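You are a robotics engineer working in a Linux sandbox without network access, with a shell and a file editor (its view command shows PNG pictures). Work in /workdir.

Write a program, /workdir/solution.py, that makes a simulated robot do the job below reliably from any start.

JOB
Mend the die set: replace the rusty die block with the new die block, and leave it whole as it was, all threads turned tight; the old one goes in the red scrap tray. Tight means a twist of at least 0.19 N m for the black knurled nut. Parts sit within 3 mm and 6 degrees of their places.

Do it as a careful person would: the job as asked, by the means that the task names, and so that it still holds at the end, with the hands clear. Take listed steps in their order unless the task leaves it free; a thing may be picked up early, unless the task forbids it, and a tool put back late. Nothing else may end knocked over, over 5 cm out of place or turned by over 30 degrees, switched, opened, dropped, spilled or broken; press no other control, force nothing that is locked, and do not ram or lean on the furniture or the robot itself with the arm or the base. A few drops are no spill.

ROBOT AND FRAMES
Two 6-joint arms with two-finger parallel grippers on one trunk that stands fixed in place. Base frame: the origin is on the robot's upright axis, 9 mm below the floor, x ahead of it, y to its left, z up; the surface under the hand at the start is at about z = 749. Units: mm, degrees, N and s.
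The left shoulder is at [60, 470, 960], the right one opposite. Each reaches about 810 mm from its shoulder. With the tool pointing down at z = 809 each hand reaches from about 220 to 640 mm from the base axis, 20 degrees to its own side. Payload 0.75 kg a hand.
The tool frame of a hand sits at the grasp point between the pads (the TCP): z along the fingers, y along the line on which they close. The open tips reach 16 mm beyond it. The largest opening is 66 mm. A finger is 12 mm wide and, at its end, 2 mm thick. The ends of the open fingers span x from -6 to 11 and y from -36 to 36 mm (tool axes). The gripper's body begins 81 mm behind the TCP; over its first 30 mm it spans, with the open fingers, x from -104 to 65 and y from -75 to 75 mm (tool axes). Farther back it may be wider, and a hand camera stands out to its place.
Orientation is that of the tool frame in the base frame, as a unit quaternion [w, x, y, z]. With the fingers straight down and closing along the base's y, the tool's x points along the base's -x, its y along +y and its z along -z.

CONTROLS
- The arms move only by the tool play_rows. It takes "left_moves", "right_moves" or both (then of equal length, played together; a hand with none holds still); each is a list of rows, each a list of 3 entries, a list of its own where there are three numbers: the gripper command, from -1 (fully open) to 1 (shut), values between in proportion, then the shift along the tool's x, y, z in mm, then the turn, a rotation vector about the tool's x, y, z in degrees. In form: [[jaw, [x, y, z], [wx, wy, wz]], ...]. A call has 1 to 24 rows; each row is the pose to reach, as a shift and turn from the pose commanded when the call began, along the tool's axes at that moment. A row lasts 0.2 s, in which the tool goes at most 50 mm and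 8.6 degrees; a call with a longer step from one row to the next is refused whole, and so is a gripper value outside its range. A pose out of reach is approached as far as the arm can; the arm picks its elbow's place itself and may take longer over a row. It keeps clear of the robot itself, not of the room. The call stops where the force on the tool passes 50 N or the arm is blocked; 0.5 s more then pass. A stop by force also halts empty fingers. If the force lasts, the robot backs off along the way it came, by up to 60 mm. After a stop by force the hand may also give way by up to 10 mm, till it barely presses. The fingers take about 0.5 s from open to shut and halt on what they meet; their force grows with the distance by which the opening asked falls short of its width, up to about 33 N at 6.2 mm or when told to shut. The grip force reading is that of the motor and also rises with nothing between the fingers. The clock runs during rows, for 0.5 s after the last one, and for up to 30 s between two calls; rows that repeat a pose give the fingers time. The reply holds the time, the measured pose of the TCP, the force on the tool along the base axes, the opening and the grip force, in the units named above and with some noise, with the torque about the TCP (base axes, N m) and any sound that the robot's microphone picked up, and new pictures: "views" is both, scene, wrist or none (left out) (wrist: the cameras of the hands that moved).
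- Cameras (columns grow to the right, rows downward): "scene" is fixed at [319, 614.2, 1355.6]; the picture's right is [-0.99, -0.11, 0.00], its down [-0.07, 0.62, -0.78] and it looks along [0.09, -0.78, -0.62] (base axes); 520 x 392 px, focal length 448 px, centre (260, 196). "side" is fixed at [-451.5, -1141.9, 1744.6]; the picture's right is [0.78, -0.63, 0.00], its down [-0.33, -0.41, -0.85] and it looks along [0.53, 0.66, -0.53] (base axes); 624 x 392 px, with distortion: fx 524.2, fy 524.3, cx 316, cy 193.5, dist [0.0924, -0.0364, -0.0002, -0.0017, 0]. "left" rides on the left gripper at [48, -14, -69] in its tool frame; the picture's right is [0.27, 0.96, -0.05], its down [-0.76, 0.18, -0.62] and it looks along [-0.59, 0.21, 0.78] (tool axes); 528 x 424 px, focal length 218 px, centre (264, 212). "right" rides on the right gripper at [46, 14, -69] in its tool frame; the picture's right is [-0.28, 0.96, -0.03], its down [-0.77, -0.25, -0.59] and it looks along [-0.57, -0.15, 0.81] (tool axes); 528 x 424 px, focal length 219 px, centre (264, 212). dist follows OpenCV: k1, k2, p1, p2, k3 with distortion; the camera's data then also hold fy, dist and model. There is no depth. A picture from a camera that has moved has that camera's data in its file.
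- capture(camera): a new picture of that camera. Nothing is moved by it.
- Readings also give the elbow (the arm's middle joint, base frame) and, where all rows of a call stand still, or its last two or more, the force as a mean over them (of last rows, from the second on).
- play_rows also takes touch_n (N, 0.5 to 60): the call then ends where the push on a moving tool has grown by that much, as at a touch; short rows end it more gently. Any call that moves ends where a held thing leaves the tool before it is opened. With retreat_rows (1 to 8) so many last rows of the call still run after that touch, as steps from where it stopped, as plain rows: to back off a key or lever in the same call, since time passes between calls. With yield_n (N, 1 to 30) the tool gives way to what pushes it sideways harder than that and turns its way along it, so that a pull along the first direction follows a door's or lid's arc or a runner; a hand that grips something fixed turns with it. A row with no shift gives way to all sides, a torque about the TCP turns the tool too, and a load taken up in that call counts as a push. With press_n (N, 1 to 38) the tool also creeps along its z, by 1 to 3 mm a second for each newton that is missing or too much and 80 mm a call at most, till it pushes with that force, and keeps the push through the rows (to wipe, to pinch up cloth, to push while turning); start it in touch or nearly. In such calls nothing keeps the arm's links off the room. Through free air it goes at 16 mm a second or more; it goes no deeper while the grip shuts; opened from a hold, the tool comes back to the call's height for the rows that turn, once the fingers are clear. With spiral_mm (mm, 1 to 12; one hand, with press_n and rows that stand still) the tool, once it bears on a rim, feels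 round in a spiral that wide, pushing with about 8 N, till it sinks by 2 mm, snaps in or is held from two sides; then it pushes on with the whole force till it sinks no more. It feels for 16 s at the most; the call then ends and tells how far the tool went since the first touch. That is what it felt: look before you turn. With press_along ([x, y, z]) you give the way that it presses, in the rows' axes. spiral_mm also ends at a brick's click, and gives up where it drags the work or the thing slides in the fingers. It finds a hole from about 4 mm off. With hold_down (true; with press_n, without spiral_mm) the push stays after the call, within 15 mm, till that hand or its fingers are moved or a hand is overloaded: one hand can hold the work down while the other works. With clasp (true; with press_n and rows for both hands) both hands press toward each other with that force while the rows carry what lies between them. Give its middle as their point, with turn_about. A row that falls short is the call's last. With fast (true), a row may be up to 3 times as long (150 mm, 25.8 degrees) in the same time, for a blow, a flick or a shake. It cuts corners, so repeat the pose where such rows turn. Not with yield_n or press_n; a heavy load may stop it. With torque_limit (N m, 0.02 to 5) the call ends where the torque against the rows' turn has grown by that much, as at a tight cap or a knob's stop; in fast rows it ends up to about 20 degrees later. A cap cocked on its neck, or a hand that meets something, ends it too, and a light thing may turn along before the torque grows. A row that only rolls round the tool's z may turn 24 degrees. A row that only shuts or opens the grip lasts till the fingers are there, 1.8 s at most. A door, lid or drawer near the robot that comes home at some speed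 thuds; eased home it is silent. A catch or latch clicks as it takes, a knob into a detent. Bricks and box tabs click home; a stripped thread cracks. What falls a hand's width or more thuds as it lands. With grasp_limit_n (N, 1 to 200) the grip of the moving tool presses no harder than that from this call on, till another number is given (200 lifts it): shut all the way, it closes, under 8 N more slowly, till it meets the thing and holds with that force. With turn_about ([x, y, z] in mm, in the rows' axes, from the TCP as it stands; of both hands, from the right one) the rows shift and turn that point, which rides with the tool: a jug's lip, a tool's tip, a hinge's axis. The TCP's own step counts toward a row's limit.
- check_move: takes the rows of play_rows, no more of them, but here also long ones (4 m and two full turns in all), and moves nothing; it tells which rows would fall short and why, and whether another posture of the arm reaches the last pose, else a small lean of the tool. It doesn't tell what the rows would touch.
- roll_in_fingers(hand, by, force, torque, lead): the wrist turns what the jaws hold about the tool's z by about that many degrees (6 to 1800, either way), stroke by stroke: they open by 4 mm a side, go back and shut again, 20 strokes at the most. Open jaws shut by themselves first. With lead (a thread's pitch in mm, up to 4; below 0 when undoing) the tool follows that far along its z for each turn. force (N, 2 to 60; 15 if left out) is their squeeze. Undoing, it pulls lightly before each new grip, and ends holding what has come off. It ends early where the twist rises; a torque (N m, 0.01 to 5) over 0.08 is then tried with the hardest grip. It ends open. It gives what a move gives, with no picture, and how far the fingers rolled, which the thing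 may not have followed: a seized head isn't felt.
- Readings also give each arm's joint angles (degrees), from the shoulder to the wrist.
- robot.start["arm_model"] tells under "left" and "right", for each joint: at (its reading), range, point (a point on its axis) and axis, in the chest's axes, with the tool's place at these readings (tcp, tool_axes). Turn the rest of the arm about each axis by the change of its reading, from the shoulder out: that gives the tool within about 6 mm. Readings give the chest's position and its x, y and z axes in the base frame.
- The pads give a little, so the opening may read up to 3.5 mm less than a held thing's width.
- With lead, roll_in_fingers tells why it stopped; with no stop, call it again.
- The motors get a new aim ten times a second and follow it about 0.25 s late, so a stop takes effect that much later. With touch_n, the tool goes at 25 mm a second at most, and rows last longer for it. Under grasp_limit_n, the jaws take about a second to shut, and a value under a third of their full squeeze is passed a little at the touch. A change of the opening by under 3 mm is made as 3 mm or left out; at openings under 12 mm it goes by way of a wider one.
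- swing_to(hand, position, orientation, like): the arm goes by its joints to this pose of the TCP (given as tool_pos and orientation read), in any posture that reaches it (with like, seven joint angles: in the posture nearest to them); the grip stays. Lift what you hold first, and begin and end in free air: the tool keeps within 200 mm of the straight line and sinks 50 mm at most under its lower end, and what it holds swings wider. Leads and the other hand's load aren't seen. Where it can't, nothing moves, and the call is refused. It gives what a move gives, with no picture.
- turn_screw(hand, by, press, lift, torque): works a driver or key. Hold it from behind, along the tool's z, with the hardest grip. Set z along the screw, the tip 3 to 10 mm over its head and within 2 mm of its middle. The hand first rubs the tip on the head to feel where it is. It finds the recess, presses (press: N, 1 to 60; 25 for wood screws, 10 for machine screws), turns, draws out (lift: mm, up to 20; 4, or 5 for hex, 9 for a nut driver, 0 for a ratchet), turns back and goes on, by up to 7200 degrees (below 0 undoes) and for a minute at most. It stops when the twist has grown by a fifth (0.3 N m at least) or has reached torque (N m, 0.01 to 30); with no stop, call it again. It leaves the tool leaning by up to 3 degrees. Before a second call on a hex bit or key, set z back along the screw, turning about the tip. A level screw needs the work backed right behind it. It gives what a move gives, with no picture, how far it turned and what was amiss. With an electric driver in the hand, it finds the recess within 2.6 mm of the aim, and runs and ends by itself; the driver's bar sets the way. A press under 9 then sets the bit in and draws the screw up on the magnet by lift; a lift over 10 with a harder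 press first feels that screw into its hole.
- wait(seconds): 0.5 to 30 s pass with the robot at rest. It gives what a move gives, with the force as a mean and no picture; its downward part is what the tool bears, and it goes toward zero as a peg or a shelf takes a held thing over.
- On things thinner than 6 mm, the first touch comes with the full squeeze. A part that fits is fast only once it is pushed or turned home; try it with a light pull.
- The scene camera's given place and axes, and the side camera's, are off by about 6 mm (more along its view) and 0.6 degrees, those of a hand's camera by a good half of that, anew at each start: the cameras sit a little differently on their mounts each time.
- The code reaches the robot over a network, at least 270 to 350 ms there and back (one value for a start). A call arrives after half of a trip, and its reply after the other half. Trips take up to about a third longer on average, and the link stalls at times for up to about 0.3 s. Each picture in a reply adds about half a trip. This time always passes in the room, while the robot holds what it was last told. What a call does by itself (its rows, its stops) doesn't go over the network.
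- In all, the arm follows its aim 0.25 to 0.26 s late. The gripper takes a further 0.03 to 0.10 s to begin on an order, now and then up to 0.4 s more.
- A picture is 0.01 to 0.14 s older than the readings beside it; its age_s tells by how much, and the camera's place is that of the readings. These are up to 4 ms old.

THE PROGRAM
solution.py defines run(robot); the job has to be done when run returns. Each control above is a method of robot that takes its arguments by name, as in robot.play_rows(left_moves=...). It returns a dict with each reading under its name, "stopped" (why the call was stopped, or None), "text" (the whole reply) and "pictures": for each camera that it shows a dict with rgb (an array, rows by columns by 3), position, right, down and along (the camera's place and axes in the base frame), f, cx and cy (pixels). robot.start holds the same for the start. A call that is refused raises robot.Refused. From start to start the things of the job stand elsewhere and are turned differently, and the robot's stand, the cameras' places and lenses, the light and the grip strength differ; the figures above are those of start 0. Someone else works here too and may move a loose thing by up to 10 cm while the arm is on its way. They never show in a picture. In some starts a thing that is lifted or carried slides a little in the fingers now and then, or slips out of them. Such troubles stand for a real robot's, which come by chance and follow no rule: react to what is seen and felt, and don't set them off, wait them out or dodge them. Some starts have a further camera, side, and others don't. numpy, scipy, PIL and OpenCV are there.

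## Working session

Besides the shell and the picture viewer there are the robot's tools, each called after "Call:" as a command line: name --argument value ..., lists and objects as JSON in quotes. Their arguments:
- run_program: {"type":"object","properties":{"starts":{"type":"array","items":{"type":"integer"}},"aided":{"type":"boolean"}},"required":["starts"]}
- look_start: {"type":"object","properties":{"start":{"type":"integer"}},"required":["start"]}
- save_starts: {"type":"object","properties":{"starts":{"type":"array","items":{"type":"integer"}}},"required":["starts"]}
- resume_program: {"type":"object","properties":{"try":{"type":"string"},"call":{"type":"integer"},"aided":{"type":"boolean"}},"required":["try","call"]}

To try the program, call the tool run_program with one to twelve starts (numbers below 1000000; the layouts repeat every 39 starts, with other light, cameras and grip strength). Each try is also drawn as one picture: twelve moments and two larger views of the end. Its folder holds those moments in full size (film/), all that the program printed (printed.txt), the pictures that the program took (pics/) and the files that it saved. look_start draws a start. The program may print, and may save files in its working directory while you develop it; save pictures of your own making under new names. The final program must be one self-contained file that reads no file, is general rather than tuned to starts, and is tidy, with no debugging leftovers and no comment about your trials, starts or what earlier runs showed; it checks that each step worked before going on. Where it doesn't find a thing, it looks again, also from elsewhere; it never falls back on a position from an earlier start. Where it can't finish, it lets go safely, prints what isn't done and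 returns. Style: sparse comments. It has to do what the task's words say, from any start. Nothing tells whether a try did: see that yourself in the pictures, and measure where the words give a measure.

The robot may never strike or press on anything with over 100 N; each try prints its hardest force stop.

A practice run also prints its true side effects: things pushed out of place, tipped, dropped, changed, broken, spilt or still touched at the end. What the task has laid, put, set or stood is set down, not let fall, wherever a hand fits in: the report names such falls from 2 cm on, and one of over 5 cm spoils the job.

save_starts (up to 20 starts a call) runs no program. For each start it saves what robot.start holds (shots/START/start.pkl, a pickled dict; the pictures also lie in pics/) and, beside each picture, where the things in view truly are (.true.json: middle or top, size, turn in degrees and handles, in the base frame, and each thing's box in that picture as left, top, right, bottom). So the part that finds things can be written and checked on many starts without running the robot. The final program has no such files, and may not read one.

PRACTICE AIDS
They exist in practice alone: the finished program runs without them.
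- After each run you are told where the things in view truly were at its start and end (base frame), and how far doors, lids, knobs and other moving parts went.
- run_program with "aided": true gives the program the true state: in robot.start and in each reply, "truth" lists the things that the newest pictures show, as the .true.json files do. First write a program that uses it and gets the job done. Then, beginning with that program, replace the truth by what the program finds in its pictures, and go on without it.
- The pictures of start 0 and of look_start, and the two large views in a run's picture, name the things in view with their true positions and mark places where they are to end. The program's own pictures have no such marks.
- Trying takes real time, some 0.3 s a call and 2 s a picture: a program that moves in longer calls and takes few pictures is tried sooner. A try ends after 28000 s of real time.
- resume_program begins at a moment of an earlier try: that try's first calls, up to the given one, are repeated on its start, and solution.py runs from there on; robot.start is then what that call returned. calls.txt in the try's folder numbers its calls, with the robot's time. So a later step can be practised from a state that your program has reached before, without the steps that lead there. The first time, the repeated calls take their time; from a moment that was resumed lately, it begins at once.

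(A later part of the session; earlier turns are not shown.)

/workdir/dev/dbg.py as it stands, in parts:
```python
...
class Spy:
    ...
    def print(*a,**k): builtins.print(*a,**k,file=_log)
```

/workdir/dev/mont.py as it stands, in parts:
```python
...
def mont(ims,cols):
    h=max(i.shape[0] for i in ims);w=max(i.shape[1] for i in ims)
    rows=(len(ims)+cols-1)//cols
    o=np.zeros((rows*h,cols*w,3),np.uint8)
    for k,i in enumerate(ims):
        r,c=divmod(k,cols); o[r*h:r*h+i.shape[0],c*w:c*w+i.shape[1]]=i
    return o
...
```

```bash
cd /workdir && sed -n 1480,1897p solution.py
```

```text
                yellow[side] += (colours[:, :2].min(1) - colours[:, 2] > 30).sum()
        if yellow[1] > yellow[-1]:
            self.sole.origin = self.sole.origin @ frame(R=rot_z(180))

    def survey(self):
        world = self.world
        self.use(self.right)
        self.read_label()
        self.overlook(LOOKOUTS[1])
        self.search(self.new)
        self.table = Table(world, self.views, self.sole, self.left, self.right)
        new = world.pose(self.new)
        self.slide_set(self.table.work_place(abs(wrap(heading(new[:, 0]) - self.outward(new[:3, 3]), 180)) < 22), 1)
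        self.use(self.right)
        self.face(world.point(self.sole, NUT_SEAT * UP), rot_z(self.across(world.pose(self.sole))) @ DOWN, 100)
        self.track(self.sole)
        places, _ = self.table.arrange(as_place(world.pose(self.sole)))
        self.parking = dict(zip([self.old, self.retainer] + self.nuts, places))

    def lying_about(self, but):
        """The places and rooms of the other parts that lie on the table, the die set first."""
        return [(as_place(self.world.pose(part)), SOLE_ROOM if part is self.sole else room_for(part))
                for part in (self.sole, self.new, *self.parking)
                if part in self.world.parts and part.parent is None and part is not but]

    def new_parking(self, part):
        reserved = [(place, room_for(other)) for other, place in self.parking.items() if other is not part]
        self.parking[part], _ = self.table.parking(room_for(part), self.lying_about(part) + reserved, part is self.old)

    def park(self, part):
        """Set the held part down at its parking place, choosing another if the table isn't felt there."""
        for _ in range(5):
            if self.set_down(self.parking[part]):
                return
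            self.table.rule_out(self.parking[part])
            self.new_parking(part)
        raise Failure(f"no place was found for the {part.name}")

    def drag(self, part, there):
        """Slide what the fingers grip over the table, bearing more of the die set's weight if it sticks."""
        hand, world = self.hand, self.world
        held = inv(hand.pose()) @ world.pose(part)
        goal = there @ inv(held)
        for speed, pull in ((40, 1.0), (25, 2.1), (15, 2.8)):
            easing = -SHOULDER * pull * (part is self.sole)
            if hand.follow(hand.line(goal, speed), push=easing, learn=False) and norm(hand.force[:2]) < 36:
                lag = np.clip((hand.solve(goal) - hand.joints) * [1, 0, 1, 0, 0, 1], -5, 5)
                hand.follow([hand.solve(goal)], rest=2, push=easing + lag, learn=False)
                break
        hand.relax()
        moved = level(hand.pose() @ held)
        moved[2, 3] = 0
        world.put(part, None, moved, ON_TABLE)

    def slide_set(self, place, tolerance):
        """Slide the whole die set by its retainer, gripping it where it is far from its place."""
        world = self.world
        for attempt in range(4):
            here, there = world.pose(self.sole), self.on_table(place)
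            misses = {x: norm(apply(there, [x, 0, 0]) - apply(here, [x, 0, 0])) for x in (0, -92, 92)}
            if max(misses.values()) < tolerance:
                return
            offsets = [x for x in misses if not attempt or misses[x] > 0.4 * max(misses.values())]
            grasps = {hand: self.bar_grasp(RETAINER_SEAT - 4, [there], [here], hand=hand, offsets=offsets)
                      for hand in (self.left, self.right)}
            hand = max(grasps, key=lambda hand: grasps[hand][0] + (hand is self.hand))
            merit, grasp = grasps[hand]
            if merit < -12:
                return
            self.use(hand)
            self.take(self.retainer, lambda: world.pose(self.sole) @ grasp, 50)
            self.drag(self.sole, there)
            self.let_go(50, 60)
            self.track(self.sole)
            tolerance = max(tolerance, 12)

    def nut_grasp(self, nut, roll, lean=0.0):
        point = self.world.point(nut, (4.4 + lean / 12) * UP)
        return tool(point, self.outward(point) - roll, lean, NUT_PIVOT[0])

    def lift_loose_nut(self, nut):
        """Pick a nut off the table with room for the fingers; False if the reach made them lean."""
        hand, room = self.hand, self.table.distances(self.lying_about(nut))
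        options = [(roll, lean) for roll in range(-90, 90, 15) for lean in (0, *range(8, 37, 4))]

        def merit(option):
            roll, lean = option
            T = self.nut_grasp(nut, roll, lean)
            clearance = np.clip(self.table.clearance(as_place(T)[None], FINGER_ROOM, room)[0], -12, 4)
            return 20 * min(hand.margin(T), 1) + clearance - lean - abs(roll) / 40

        self.take(nut, lambda: self.nut_grasp(nut, *max(options, key=merit)), 44)
        upright = norm(hand.pose()[:2, 2]) < np.sin(np.radians(4.5))
        self.lift(nut, 20)
        return upright

    def rubs(self, margin):
        """Whether the fingertips are down on the retainer, or within this margin of it."""
        return self.hand.pose()[2, 3] - TIP_Z < self.world.point(self.sole, NUT_SEAT * UP)[2] + margin

    def is_loose(self):
        """Whether what the fingers hold follows a pull that is too light to raise the die set."""
        hand, joints, height = self.hand, self.hand.joints, self.hand.pose()[2, 3]
        for pull in (8, 12):
            hand.follow([joints], push=hand.bearing(-pull), learn=False)
            rise = hand.pose()[2, 3] - height
            if not 0.5 < rise < 3:
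                break
        hand.relax()
        return rise >= 3

    def regrip(self, nut, roll, travel):
        """Bring the fingers round a nut that has moved so far up its stud, and shut them for the next stroke."""
        hand, world = self.hand, self.world
        nut.origin[2, 3] = np.clip(nut.origin[2, 3] + travel, NUT_SEAT, STUD_TOP)
        world.belief.loosen(nut, [0, 0, 0.3, 0, 0, 0])
        hand.grip(42)
        if self.rubs(1.5):
            self.settle(shifted(hand.pose(), 8 * UP))
        hand.roll(roll, NUT_PIVOT)
        if self.look(self.sole) and self.settle(self.nut_grasp(nut, roll)):
            hand.grip(0)
        if not self.spans(nut):
            hand.grip(44)
            self.take(nut, lambda: self.nut_grasp(nut, roll), 44, 30)

    def unscrew(self, nut):
        hand = self.hand
        self.take(nut, lambda: self.nut_grasp(nut, STROKE), 44, 30)
        gripped_at = hand.pose()[2, 3]
        for stroke in range(16):
            if self.spans(nut) and self.is_loose() and self.spans(nut):
                nut.origin[2, 3] += (hand.pose()[2, 3] - gripped_at) / self.world.scale
                return
            if stroke:
                self.regrip(nut, STROKE, 0.8)
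                gripped_at = hand.pose()[2, 3]
            hand.roll(-STROKE, NUT_PIVOT)
        raise Failure("a nut would not come off")

    def park_nut(self, nut):
        if nut.parent is self.sole:
            self.unscrew(nut)
            self.lift(nut, 15)
        else:
            self.lift_loose_nut(nut)
        self.park(nut)

    def take_off(self, bar, height, rise):
        world, place = self.world, self.parking[bar]
        ends = [self.on_table(place + [0, 0, turn]) for turn in (0, 180)]
        self.take(bar, lambda: world.pose(bar) @ self.bar_grasp(
            height, ends, [world.pose(bar)], heavy=bar is self.old)[1], 46)
        self.lift(bar, rise)
        self.look(self.sole)
        self.park(bar)

    def take_apart(self):
        for nut in self.nuts:
            self.persist(nut, lambda: self.park_nut(nut))
        self.persist(self.retainer, lambda: self.take_off(self.retainer, 1.0, 25))
        self.world.put(self.old, self.sole, frame([0, 0, SOLE_TOP]), SEATED)
        for pin, x in zip(self.pins, PINS):
            self.world.put(pin, self.old, frame([x, 0, BLOCK_HEIGHT]), SEATED)
        self.persist(self.old, lambda: self.take_off(self.old, 3, 60))

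    def slot_depth(self, view):
        """How strongly a line shows along the middle of the new block's side that faces the camera."""
        T = self.world.to_camera(view, self.new)
        z, x = np.meshgrid(np.arange(3, 12.1, 0.5), np.arange(-100, 100, 0.5), indexing="ij")
        pixels = view.pixels(apply(T, np.stack([x, np.full_like(x, 11 * np.sign(inv(T)[1, 3])), z], -1)))
        side = cv2.remap(np.float32(view.rgb).mean(2), np.float32(pixels), None, cv2.INTER_CUBIC)
        side = np.log(cv2.blur(side.clip(0), (13, 1))[:, view.shows(pixels[-1])] + 10)
        below, above = side[:-12] - side[6:-6], side[12:] - side[6:-6]
        line = np.minimum(abs(below), abs(above)) * (below * above > 0)
        return np.percentile(line, 40, axis=1).max() if line.size else 0.0

    def read_new_block(self):
        """Set the new block's frame so that its slotted side is the one meant to face the label."""
        world, new, depths = self.world, self.new, []
        for _ in range(5):
            pose = world.pose(new)
            away = np.sign(np.cos(np.radians(heading(pose[:, 1]) - self.across(pose))))
            self.face(world.point(new, BLOCK_HEIGHT * UP), pose @ tool(UP, 90 * away, 14 + 14 * len(depths)), 70, 17)
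            if not self.track(new):
                depths = []
                continue
            depths.append(self.slot_depth(self.views[-1]))
            if len(depths) == 2:
                if (np.mean(depths) > 0.075) != (away > 0):
                    new.origin = new.origin @ frame(R=rot_z(180))
                return
        raise Failure("the slot of the new die block could not be seen")

    def mount_new_block(self):
        world, new = self.world, self.new

        def seat():
            return world.seat(self.sole, 0, SOLE_TOP)

        def grasp():
            return world.pose(new) @ self.bar_grasp(3.5, [world.pose(new)], [seat()], heavy=True)[1]

        for _ in range(3):
            self.read_new_block()
            searches = self.searches[new]
            self.take(new, grasp, 40)
            if self.searches[new] == searches:
                self.lift(new, 30)
                self.fit_on(seat, [STUD_TOP - SOLE_TOP, RETAINER_SEAT - SOLE_TOP])
                return self.let_go(40, 60)
            self.let_go(40)
        raise Failure("the new die block would not stay in its place")

    def fit_new_block(self):
        self.persist(self.new, self.mount_new_block, lambda: self.sits(self.new, self.sole, frame([0, 0, SOLE_TOP])))

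    def move_pin(self, pin, x):
        world, hand = self.world, self.hand

        def grasp(point, lean):
            return tool(point + (3 + lean / 12) * UP, self.outward(point), lean)

        def seat():
            point = world.point(self.new, [x, 0, BLOCK_HEIGHT])
            return frame(point, rot_z(self.outward(point)))

        def take():
            ends = world.pose(pin)[:3, 3], seat()[:3, 3]
            lean = max(range(0, 25, 4), key=lambda lean: min(6, *(hand.margin(grasp(end, lean)) for end in ends)))
            return grasp(ends[0], lean)

        self.take(pin, take, 30)
        self.lift(pin, 22)
        self.fit_on(seat, [PIN_SHANK], -PIN_SHANK)
        self.let_go(30)

    def move_pins(self):
        for pin, x in zip(self.pins, PINS):
            self.persist(pin, lambda: self.move_pin(pin, x),
                         lambda: self.sits(pin, self.new, frame([x, 0, BLOCK_HEIGHT])))

    def mount_retainer(self):
        world, retainer = self.world, self.retainer

        def seat():
            return world.seat(self.sole, 0, RETAINER_SEAT)

        self.take(retainer, lambda: world.pose(retainer) @ self.bar_grasp(1.5, [world.pose(retainer)], [seat()])[1], 44)
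        self.lift(retainer, 30)
        self.fit_on(seat, [STUD_TOP - RETAINER_SEAT])
        self.let_go(44)

    def fit_retainer(self):
        self.persist(self.retainer, self.mount_retainer,
                     lambda: self.sits(self.retainer, self.sole, frame([0, 0, RETAINER_SEAT])))
        self.retainer.outlines[1:] = stud_tips()

    def start_nut(self, nut, x):
        """Set the nut on its stud and turn it till its thread holds."""
        world, hand = self.world, self.hand

        def seat():
            point = world.point(self.sole, [x, 0, STUD_TOP])
            return frame(point, rot_z(self.outward(point) + STROKE))

        def point():
            return apply(inv(hand.pose()), world.pose(nut)[:3, 3])

        if not self.lift_loose_nut(nut):
            self.park(nut)
            self.take(nut, lambda: self.nut_grasp(nut, 0), 44)
            self.lift(nut, 20)
        for roll in (0, -50, 50, 0, -90, 90, 0):
            self.hover(lambda: shifted(seat(), 18 * UP) @ frame(R=rot_z(-STROKE - roll)))
            goal = self.line_up(seat, point, look=False)
            self.lower(goal, point(), 4)
            hand.roll(STROKE, point(), 14, hand.bearing(2.2))
            if not self.is_loose():
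                hand.bear(None)
                world.put(nut, self.sole, frame([x, 0, STUD_TOP - 1.5]), ON_STUD)
                return
        raise Failure("a nut would not catch on its thread")

    def twist(self):
        """The torque with which the hand turns a nut home."""
        return -self.hand.moment @ self.hand.forward(self.hand.joints)[:3, 2] - ROLL_FRICTION

    def tighten(self, twists):
        """Turn on in small steps, bearing down more and more so that the die set stays; True once it is tight."""
        hand = self.hand
        command = np.r_[(hand.joints - hand.sag)[:5], hand.inverse(hand.command)[5]]
        for step in range(7):
            twists.append(self.twist())
            if sum(np.greater(twists, AMPLE_TWIST)) >= 2 or sum(np.greater(twists, ENOUGH_TWIST)) >= 4:
                return True
            command[5] += 5.0
            if (twists[-1] < 0.07 or command[5] > JOINT_HIGH[5]
                    or not hand.play([command + hand.bearing(2.2 * step)]) or self.rubs(0.8)):
                break
        hand.relax()
        return False

    def run_down(self, nut):
        """Spin the nut down its thread, in short turns once it may come to its seat."""
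        hand, turned, twists = self.hand, 0, []
        while turned < 3600:
            if hand.joints[5] > STROKE - 8 or not self.spans(nut) or self.rubs(1.2):
                self.regrip(nut, -STROKE, -0.8)
            angle = 2 * STROKE if turned < 500 else 20
            hand.roll(min(hand.joints[5] + angle, STROKE), NUT_PIVOT, min(angle / 1.9, 22))
            turned += angle
            if self.twist() < 0.1:
                twists.clear()
            elif self.spans(nut) and not self.rubs(0.8):
                if self.tighten(twists):
                    return self.let_go(44)
        raise Failure("a nut did not come tight")

    def screw_on(self, nut, x):
        self.start_nut(nut, x)
        self.run_down(nut)
        if not self.sits(nut, self.sole, frame([x, 0, NUT_SEAT])):
            raise Failure("a nut is fast but was not seen down on the retainer")

    def screw_nuts_on(self):
        for nut, x in zip(self.nuts, STUDS):
            self.persist(nut, lambda: self.screw_on(nut, x))

    def lies_in_tray(self):
        """Whether the old block shows within the tray, against whose red its edges have another tone."""
        world, old, tray = self.world, self.old, self.tray
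        self.face(world.pose(tray)[:3, 3], rot_z(self.across(world.pose(tray))) @ DOWN, 150)
        self.track(tray)
        view, usual = self.views[-1], old.outlines
        old.outlines = make_block(old.name, BROWNS, RUST_ON_RED, True).outlines
        found = world.find(view, old, world.candidates(view, old, world.pose(tray)[:2, 3], 60, TRAY_FLOOR), 0.4)
        old.outlines = usual
        ends = apply(inv(world.pose(tray)), world.point(old, [[-118, 0, 0], [118, 0, 0]]))
        return found and (abs(ends) < world.scale * np.array([146, 58, 18])).all()

    def make_room(self, bar):
        """Slide the die set away from a bar that lies too close beside it for the fingers."""
        sole = self.world.pose(self.sole)
        along, beside, _ = apply(inv(sole), self.world.pose(bar)[:3, 3])
        if abs(along) < 150 and abs(beside) < 70:
            self.slide_set(as_place(sole @ frame([0, beside - np.copysign(85, beside), 0])), 1)

    def carry_to_tray(self):
        world, old, tray = self.world, self.old, self.tray
        self.make_room(old)
        self.use(self.left)
        ends = [world.pose(tray) @ frame(R=rot_z(turn)) for turn in (0, 180)]
        room = self.table.distances([(as_place(world.pose(self.sole)), SOLE_ROOM)])

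        def nearer():
            return self.on_table(self.table.take_off(as_place(world.pose(old))[None], room)[0][0])

        def grasp():
            return world.pose(old) @ self.bar_grasp(3, ends, [nearer()], [world.pose(old)], heavy=True)[1]

        self.take(old, grasp, 44)
        if norm(difference(nearer(), world.pose(old))[:2]) > 5:
            self.drag(old, nearer())
        self.lift(old, 30)
        for _ in range(3):
            self.travel(self.resting(as_place(world.pose(tray)), 70), 130)
            if self.track(tray):
                break
        if not self.set_down(as_place(world.pose(tray)), 40, TRAY_FLOOR * world.scale):
            raise Failure("the floor of the scrap tray was not felt")

    def scrap_old_block(self):
        self.use(self.left)
        self.search(self.tray)
        self.persist(self.old, self.carry_to_tray, self.lies_in_tray)

    def put_set_back(self):
        self.slide_set(self.table.home, 20)
        self.stand_clear()
        miss = as_place(self.world.pose(self.sole)) - self.table.home
        if norm(miss[:2]) > 40 or abs(wrap(miss[2])) > 25:
            raise Failure("the die set would not slide back")

    def steps(self):
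        return {"find the parts": self.survey,
                "take the die set apart": self.take_apart,
                "fit the new die block": self.fit_new_block,
                "move the punch pins over": self.move_pins,
                "fit the retainer": self.fit_retainer,
                "screw the nuts on": self.screw_nuts_on,
                "put the rusty die block in the scrap tray": self.scrap_old_block,
                "slide the die set back": self.put_set_back}

    def give_up(self):
        """Set down what the hand holds, and take the hand away."""
        hand = self.hand
        with suppress(Exception):
            if hand.load is not None:
                self.new_parking(hand.load)
                self.park(hand.load)
        with suppress(Exception):
            self.let_go(44)
            self.stand_clear()


def run(robot):
    job = Repair(robot)
    steps = job.steps()
    try:
        for name, step in list(steps.items()):
            step()
            del steps[name]
    except Exception as trouble:
        print(f"Stopped because {trouble}. Not done: {'; '.join(steps)}.")
        job.give_up()
    else:
        print("The die set is mended, and the rusty die block is in the scrap tray.")
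```

```bash
cd /workdir && ls runs/063_start738/pics | tail -12; ls runs/063_start738/film; for d in runs/062_start73[23] runs/063_start*; do echo -n "$d: "; ls $d/pics | grep -v json | grep left | head -3 | tr '\n' ' '; echo; done; cat dev/mont.py
```

```text
709_left.json
709_left.png
713_left.json
713_left.png
725_left.json
725_left.png
734_left.json
734_left.png
738_right.json
738_right.png
754_right.json
754_right.png
00_0s.png
01_53s.png
02_96s.png
03_135s.png
04_198s.png
05_272s.png
06_420s.png
07_576s.png
08_713s.png
09_833s.png
10_1025s.png
11_1156s.png
runs/062_start732: 000_left.png 023_left.png 026_left.png 
runs/062_start733: 000_left.png 877_left.png 879_left.png 
runs/063_start734: 000_left.png 723_left.png 726_left.png 
runs/063_start735: 000_left.png 023_left.png 026_left.png 
runs/063_start736: 000_left.png 683_left.png 685_left.png 
runs/063_start737: 000_left.png 587_left.png 589_left.png 
runs/063_start738: 000_left.png 699_left.png 701_left.png 
runs/063_start739: 000_left.png 616_left.png 618_left.png 
runs/063_start740: 000_left.png 623_left.png 625_left.png 
runs/063_start741: 000_left.png 641_left.png 643_left.png 
runs/063_start742: 000_left.png 733_left.png 735_left.png 
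runs/063_start743: 000_left.png 706_left.png 708_left.png 
runs/063_start744: 000_left.png 024_left.png 027_left.png 
runs/063_start768: 000_left.png 610_left.png 612_left.png 
import sys,cv2,numpy as np
def mont(ims,cols):
    h=max(i.shape[0] for i in ims);w=max(i.shape[1] for i in ims)
    rows=(len(ims)+cols-1)//cols
    o=np.zeros((rows*h,cols*w,3),np.uint8)
    for k,i in enumerate(ims):
        r,c=divmod(k,cols); o[r*h:r*h+i.shape[0],c*w:c*w+i.shape[1]]=i
    return o
if __name__=='__main__':
    out=sys.argv[1];cols=int(sys.argv[2]);sc=float(sys.argv[3])
    ims=[]
    for f in sys.argv[4:]:
        i=cv2.imread(f); i=cv2.resize(i,None,fx=sc,fy=sc,interpolation=cv2.INTER_CUBIC if sc>1 else cv2.INTER_AREA)
        cv2.putText(i,f[-28:],(2,12),0,0.4,(0,255,255),1); ims.append(i)
    cv2.imwrite(out,mont(ims,cols))
```

```bash
cd /workdir && cat > /tmp/pins.py <<'E'
import glob,cv2,numpy as np,sys
sys.path.insert(0,'dev')
from mont import mont
ims=[]
for d in sorted(glob.glob('runs/062_start*')+glob.glob('runs/063_start*')):
    f=sorted(glob.glob(d+'/film/*.png'))[-1]
    i=cv2.imread(f)
    h=cv2.cvtColor(i,cv2.COLOR_BGR2HSV)
    # late wrist pictures: choose the one with the most orange pin heads near blue
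    best=None
    for p in sorted(glob.glob(d+'/pics/*.png')):
        n=int(p.split('/')[-1].split('_')[0])
        if n==0: continue
        best=best or []
        best.append((n,p))
    best.sort()
    last=best[-1][0]
    cand=[]
    for n,p in best:
        if n<last-110: continue
        im=cv2.imread(p); hs=cv2.cvtColor(im,cv2.COLOR_BGR2HSV)
        b=((hs[...,0]>98)&(hs[...,0]<120)&(hs[...,1]>140)&(hs[...,2]>50)).astype(np.uint8)
        k,lab,st,_=cv2.connectedComponentsWithStats(cv2.dilate(b,np.ones((15,15),np.uint8)))
        if k<2: continue
        j=1+st[1:,4].argmax(); x,y,w,hh,a=st[j]
        if a<1500: continue
        near=cv2.dilate((lab==j).astype(np.uint8),np.ones((9,9),np.uint8))>0
        steel=((hs[...,1]<50)&(hs[...,2]>95)&near).sum()
        cand.append((steel*(x>3)*(y>3)*(x+w<525),p,(x,y,w,hh)))
    s,p,(x,y,w,hh)=max(cand)
    im=cv2.imread(p); r=max(w,hh)//2+25; cx,cy=x+w//2,y+hh//2
    c=cv2.getRectSubPix(im,(2*r,int(1.4*r)),(float(cx),float(cy)))
    c=cv2.resize(c,(460,322),interpolation=cv2.INTER_CUBIC)
    cv2.putText(c,p[9:],(2,12),0,0.45,(0,255,255),1); ims.append(c)
cv2.imwrite('/tmp/pins.png',mont(ims,4))
E
python /tmp/pins.py
```

```text
(no output)
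```

View /tmp/pins.png

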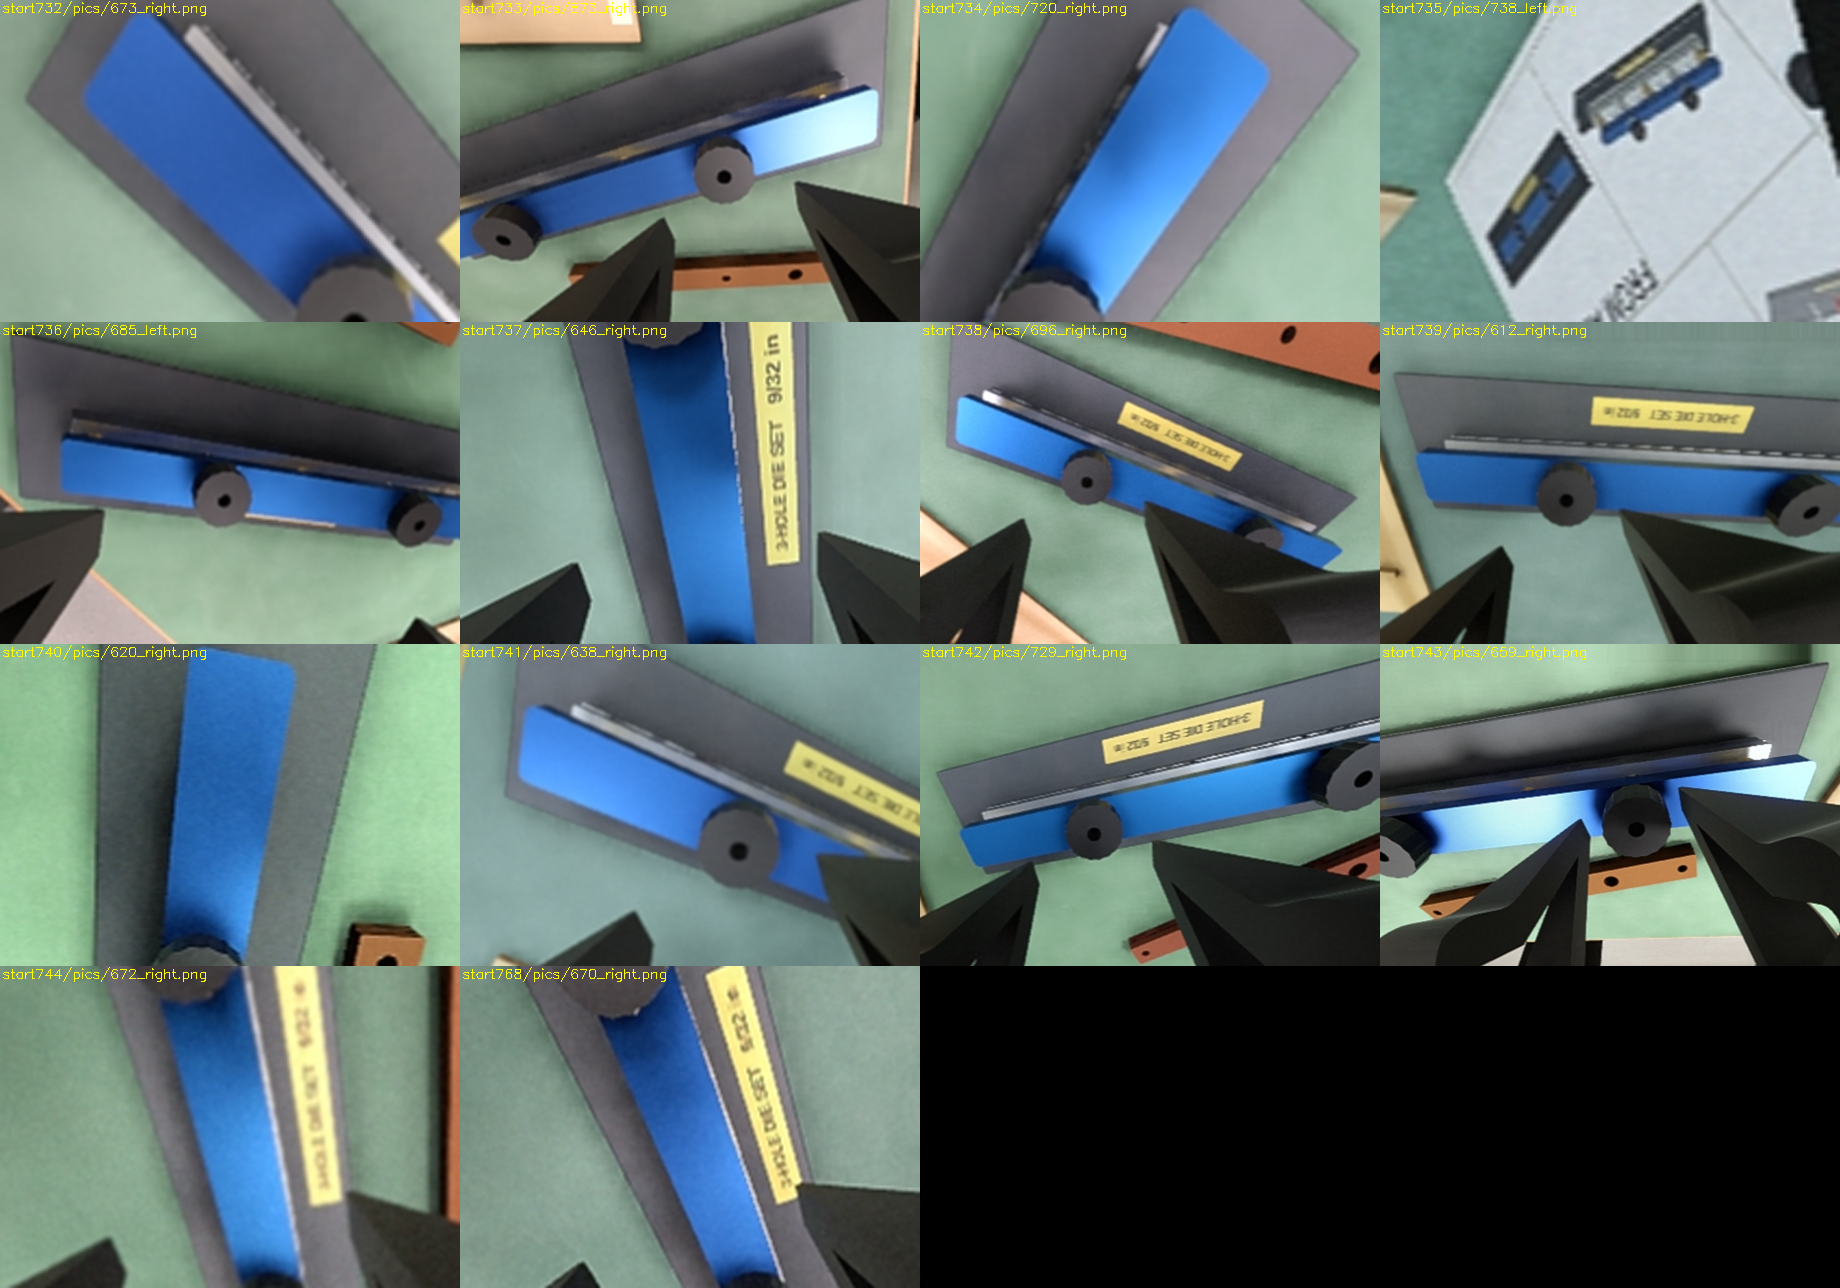

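```bash
cd /workdir && cat > /tmp/pins.py <<'E'
import glob,cv2,numpy as np,sys
sys.path.insert(0,'dev')
from mont import mont
ims=[]
for s in (735,736,737,738,741,742,743,768):
    d=f'runs/063_start{s}'
    ps=sorted((int(p.split('/')[-1].split('_')[0]),p) for p in glob.glob(d+'/pics/*right.png'))
    good=[]
    for n,p in ps:
        if n<250 or n>0.8*ps[-1][0]: continue
        im=cv2.imread(p).astype(int); b,g,r=im[...,0],im[...,1],im[...,2]
        m=((r>130)&(r>2.2*g)&(r>2.2*b)).astype(np.uint8)
        k,lab,st,c=cv2.connectedComponentsWithStats(m)
        cnt=sum(20<a<900 and 0.5<w/h<2 and a>0.5*w*h for x,y,w,h,a in st[1:])
        blue=((b>1.6*r)&(b>90)).sum()
        good.append((n,p,cnt,blue))
    print(s,[(n,c) for n,p,c,bl in good if c])
    sel=[g for g in good if g[2]>=2][-2:]
    for n,p,c,bl in sel:
        im=cv2.resize(cv2.imread(p),None,fx=.85,fy=.85,interpolation=cv2.INTER_AREA); cv2.putText(im,p[9:],(2,12),0,0.45,(0,255,255),1); ims.append(im)
cv2.imwrite('/tmp/pins.png',mont(ims,4))
E
python /tmp/pins.py
```

```text
735 [(311, np.int64(1)), (371, np.int64(1)), (373, np.int64(1)), (389, np.int64(1)), (477, np.int64(1))]
736 [(299, np.int64(1)), (334, np.int64(1)), (343, np.int64(1)), (354, np.int64(1)), (358, np.int64(1)), (367, np.int64(1)), (369, np.int64(1)), (381, np.int64(2)), (385, np.int64(1)), (406, np.int64(2)), (421, np.int64(1)), (545, np.int64(1))]
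737 [(291, np.int64(1)), (321, np.int64(1)), (323, np.int64(1)), (365, np.int64(1))]
738 [(266, np.int64(2)), (308, np.int64(2)), (325, np.int64(1)), (352, np.int64(1)), (379, np.int64(1)), (390, np.int64(1)), (418, np.int64(2))]
741 [(270, np.int64(1)), (322, np.int64(1)), (327, np.int64(1)), (336, np.int64(1)), (399, np.int64(1)), (407, np.int64(1)), (543, np.int64(1))]
742 [(265, np.int64(2)), (276, np.int64(1)), (311, np.int64(2)), (313, np.int64(1)), (341, np.int64(1)), (376, np.int64(1)), (409, np.int64(1)), (600, np.int64(1))]
743 [(261, np.int64(2)), (293, np.int64(1)), (295, np.int64(2)), (314, np.int64(1)), (318, np.int64(1)), (333, np.int64(1)), (347, np.int64(1)), (411, np.int64(1)), (413, np.int64(1)), (425, np.int64(1)), (442, np.int64(1))]
768 [(307, np.int64(1)), (335, np.int64(1)), (347, np.int64(1)), (420, np.int64(1)), (431, np.int64(1)), (437, np.int64(2)), (459, np.int64(1)), (481, np.int64(1)), (514, np.int64(1))]
```

View /tmp/pins.png

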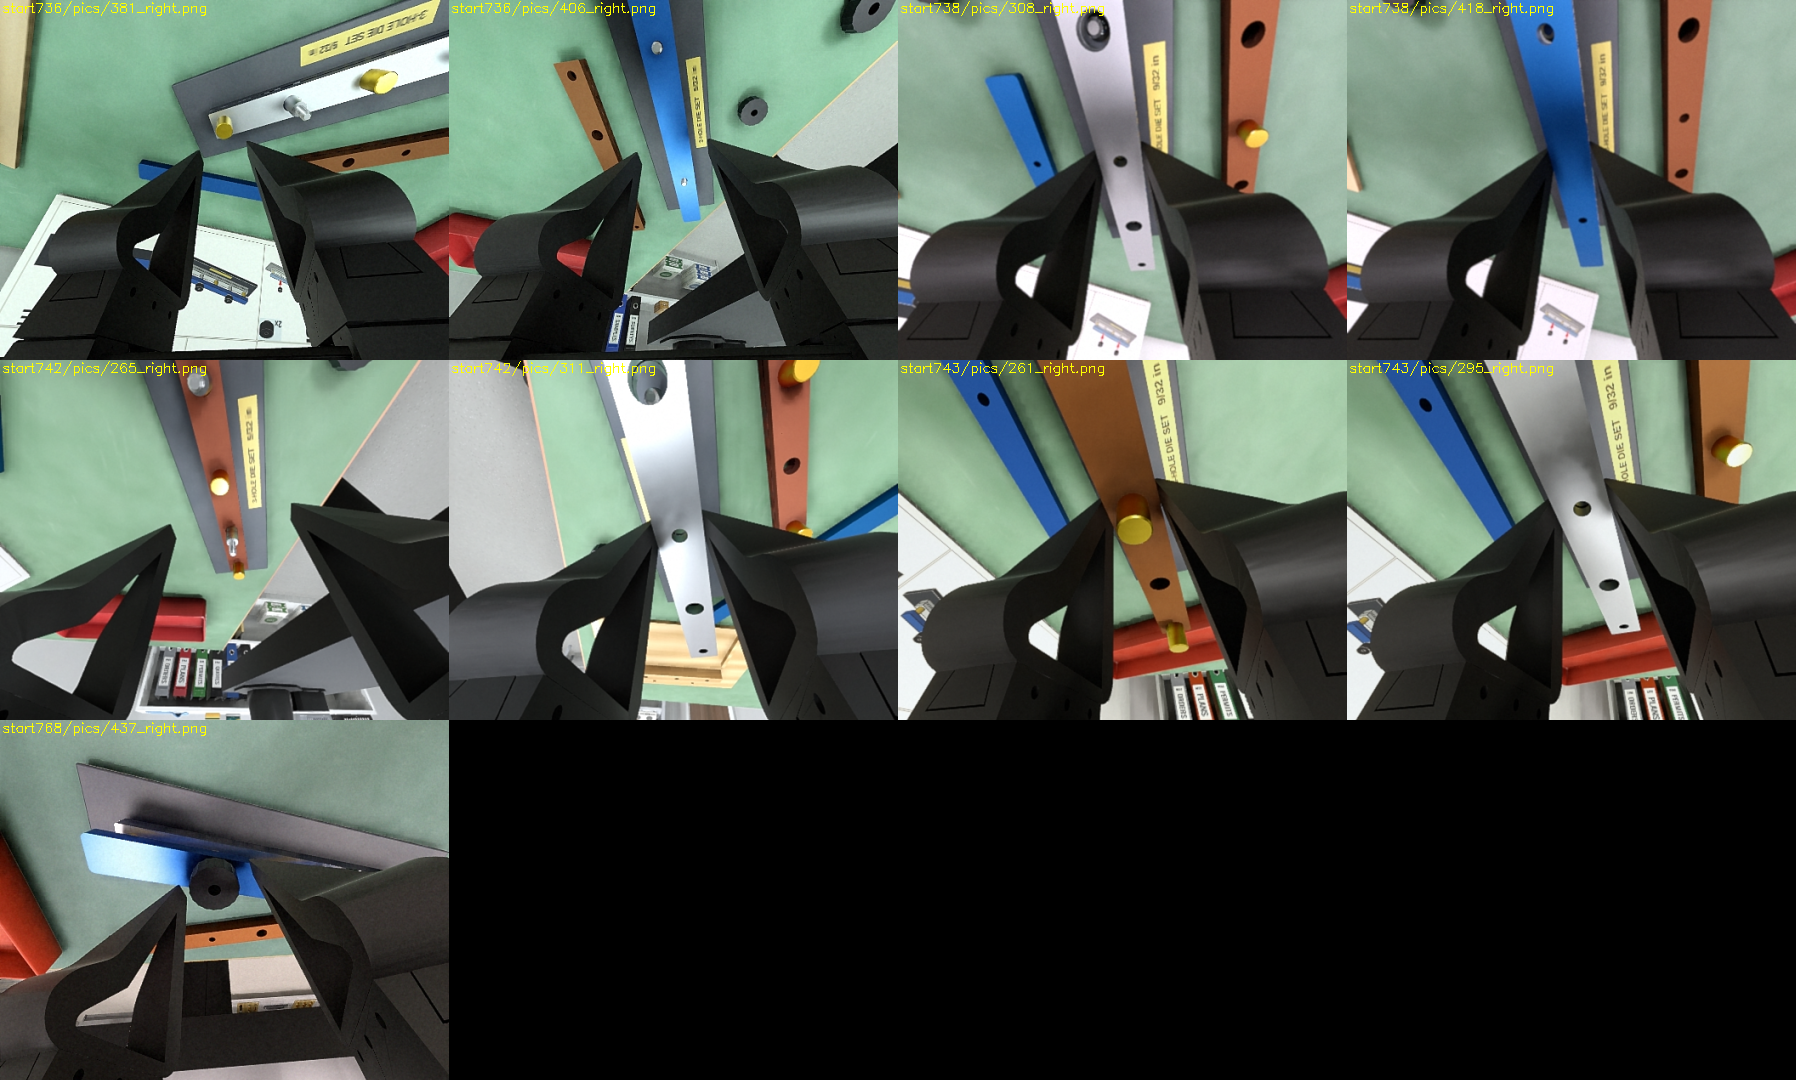

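```bash
cd /workdir && cat > /tmp/pins.py <<'E'
import glob,cv2,numpy as np,sys
sys.path.insert(0,'dev')
from mont import mont
ims=[]
for s in (735,736,737,738,741,742,743,768):
    d=f'runs/063_start{s}'
    ps=sorted((int(p.split('/')[-1].split('_')[0]),p) for p in glob.glob(d+'/pics/*right.png'))
    good=[]
    for n,p in ps:
        if n<250 or n>480: continue
        hs=cv2.cvtColor(cv2.imread(p),cv2.COLOR_BGR2HSV)
        m=((hs[...,0]>17)&(hs[...,0]<33)&(hs[...,1]>175)&(hs[...,2]>70)).astype(np.uint8)
        k,lab,st,c=cv2.connectedComponentsWithStats(m)
        if sum(60<a<3000 and 0.4<w/h<2.5 for x,y,w,h,a in st[1:]): good.append((n,p))
    print(s,[n for n,p in good])
    for n,p in [good[-6],good[-2],good[-1]]:
        im=cv2.resize(cv2.imread(p)[:280],None,fx=.6,fy=.6,interpolation=cv2.INTER_AREA); cv2.putText(im,p[9:],(2,12),0,0.4,(0,255,255),1); ims.append(im)
cv2.imwrite('/tmp/pins.png',mont(ims,6))
E
python /tmp/pins.py
```

```text
735 [287, 294, 326, 328, 336, 349, 353, 371, 373, 384, 389, 397, 399, 408, 413, 425, 427, 439, 468]
736 [271, 273, 282, 295, 299, 315, 317, 330, 334, 341, 343, 354, 358, 367, 369, 381, 385, 409]
737 [254, 272, 276, 289, 291, 304, 308, 321, 323, 331, 335, 349, 351, 360, 365]
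738 [258, 266, 299, 308, 325, 339, 341, 352, 356, 365, 367, 375, 379, 388, 390, 400, 405]
741 [254, 265, 270, 287, 289, 296, 300, 309, 311, 322, 327, 334, 336, 350, 354, 399]
742 [256, 267, 276, 311, 313, 341, 360, 362, 370, 374, 376, 389, 392, 409, 413, 425, 427, 434, 438, 467]
743 [261, 282, 293, 295, 302, 314, 318, 331, 333, 342, 347, 356, 358, 371, 375, 382, 384, 394, 398, 430]
768 [252, 270, 275, 289, 292, 307, 311, 320, 322, 335, 339, 347, 349, 362, 366]
```

View /tmp/pins.png

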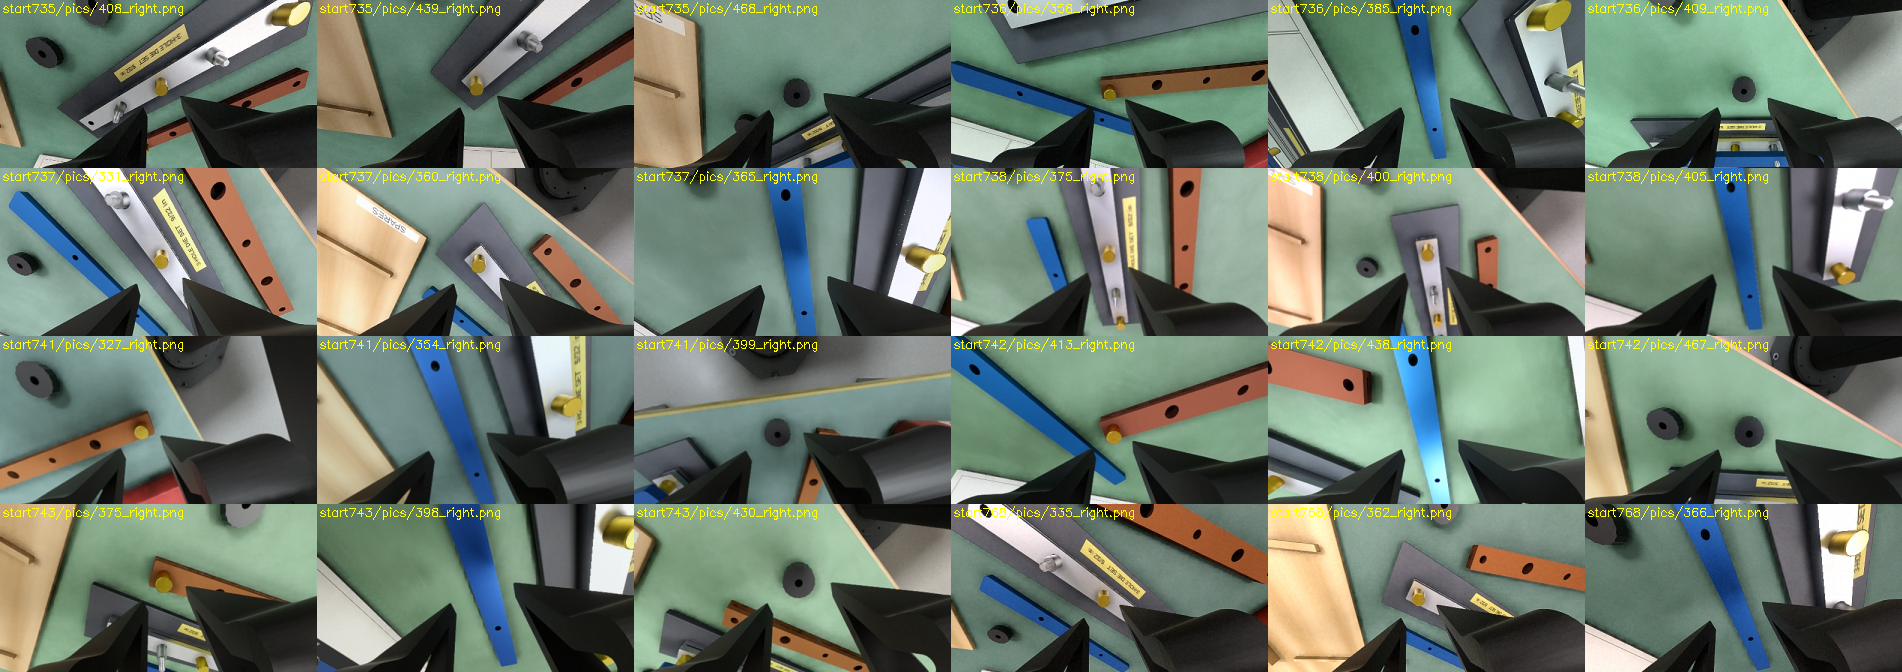

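```bash
cd /workdir && cp solution.py dev/built_063.txt && sed -n 1,25p solution.py && echo ---- && grep -n "#" solution.py | grep -v -- "-----" && echo ---- && grep -n -i -E "open\(|imread|imwrite|pickle|np\.load|np\.save|print\(|trial|earlier run|start [0-9]" solution.py; cat runs/06[23]_start*/printed.txt | sort | uniq -c
```

```text
"""Replace the rusty die block of a die set, guided by the wrist cameras."""
from collections import Counter
from contextlib import suppress

import cv2
import numpy as np
from numpy.linalg import inv, norm
from scipy.spatial.transform import Rotation

UP = np.array([0.0, 0.0, 1.0])
CROSS_EDGE = 4  # edges along a part's length have lower numbers


# ---------------------------------------------------------------- geometry

def rot(vector):
    return cv2.Rodrigues(np.radians(np.asarray(vector, float)))[0]


def rot_y(angle):
    return rot([0, angle, 0])


def rot_z(angle):
    return rot([0, 0, angle])
----
11:CROSS_EDGE = 4  # edges along a part's length have lower numbers
142:# Nominal sizes in mm; the common scale of all parts is measured.
152:# Mixes of red, green and blue in which a face outshines its surroundings.
162:# Least and greatest ratios of red to green and of blue to green.
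660:SHOULDER_STIFFNESS = 3000.0  # N mm a degree
661:LIFTING_REACH = 495.0  # not far beyond it the shoulder is too weak to raise a die block
692:        # A moving joint comes to rest at command + sag - band * direction.
896:# The room that each thing needs, with the fingers round it: discs as x, y and radius.
924:    TINT_SPREAD = (0.09, 0.16)  # of red and blue against green; the floor differs mostly in red
1012:            # The gripper's body must also clear what stands at the back of the table.
1067:# How far beside a seat each attempt at a fit aims: toward the hand's camera, and across.
1464:ROLL_FRICTION = 0.06  # N m of the torque reading that the wrist's own friction makes up
1465:ENOUGH_TWIST, AMPLE_TWIST = 0.27, 0.36  # N m, where 0.19 is asked for
----
1234:                print(trouble)
1894:        print(f"Stopped because {trouble}. Not done: {'; '.join(steps)}.")
1897:        print("The die set is mended, and the rusty die block is in the scrap tray.")
     14 The die set is mended, and the rusty die block is in the scrap tray.
      1 the rusty die block slipped out of the fingers
```

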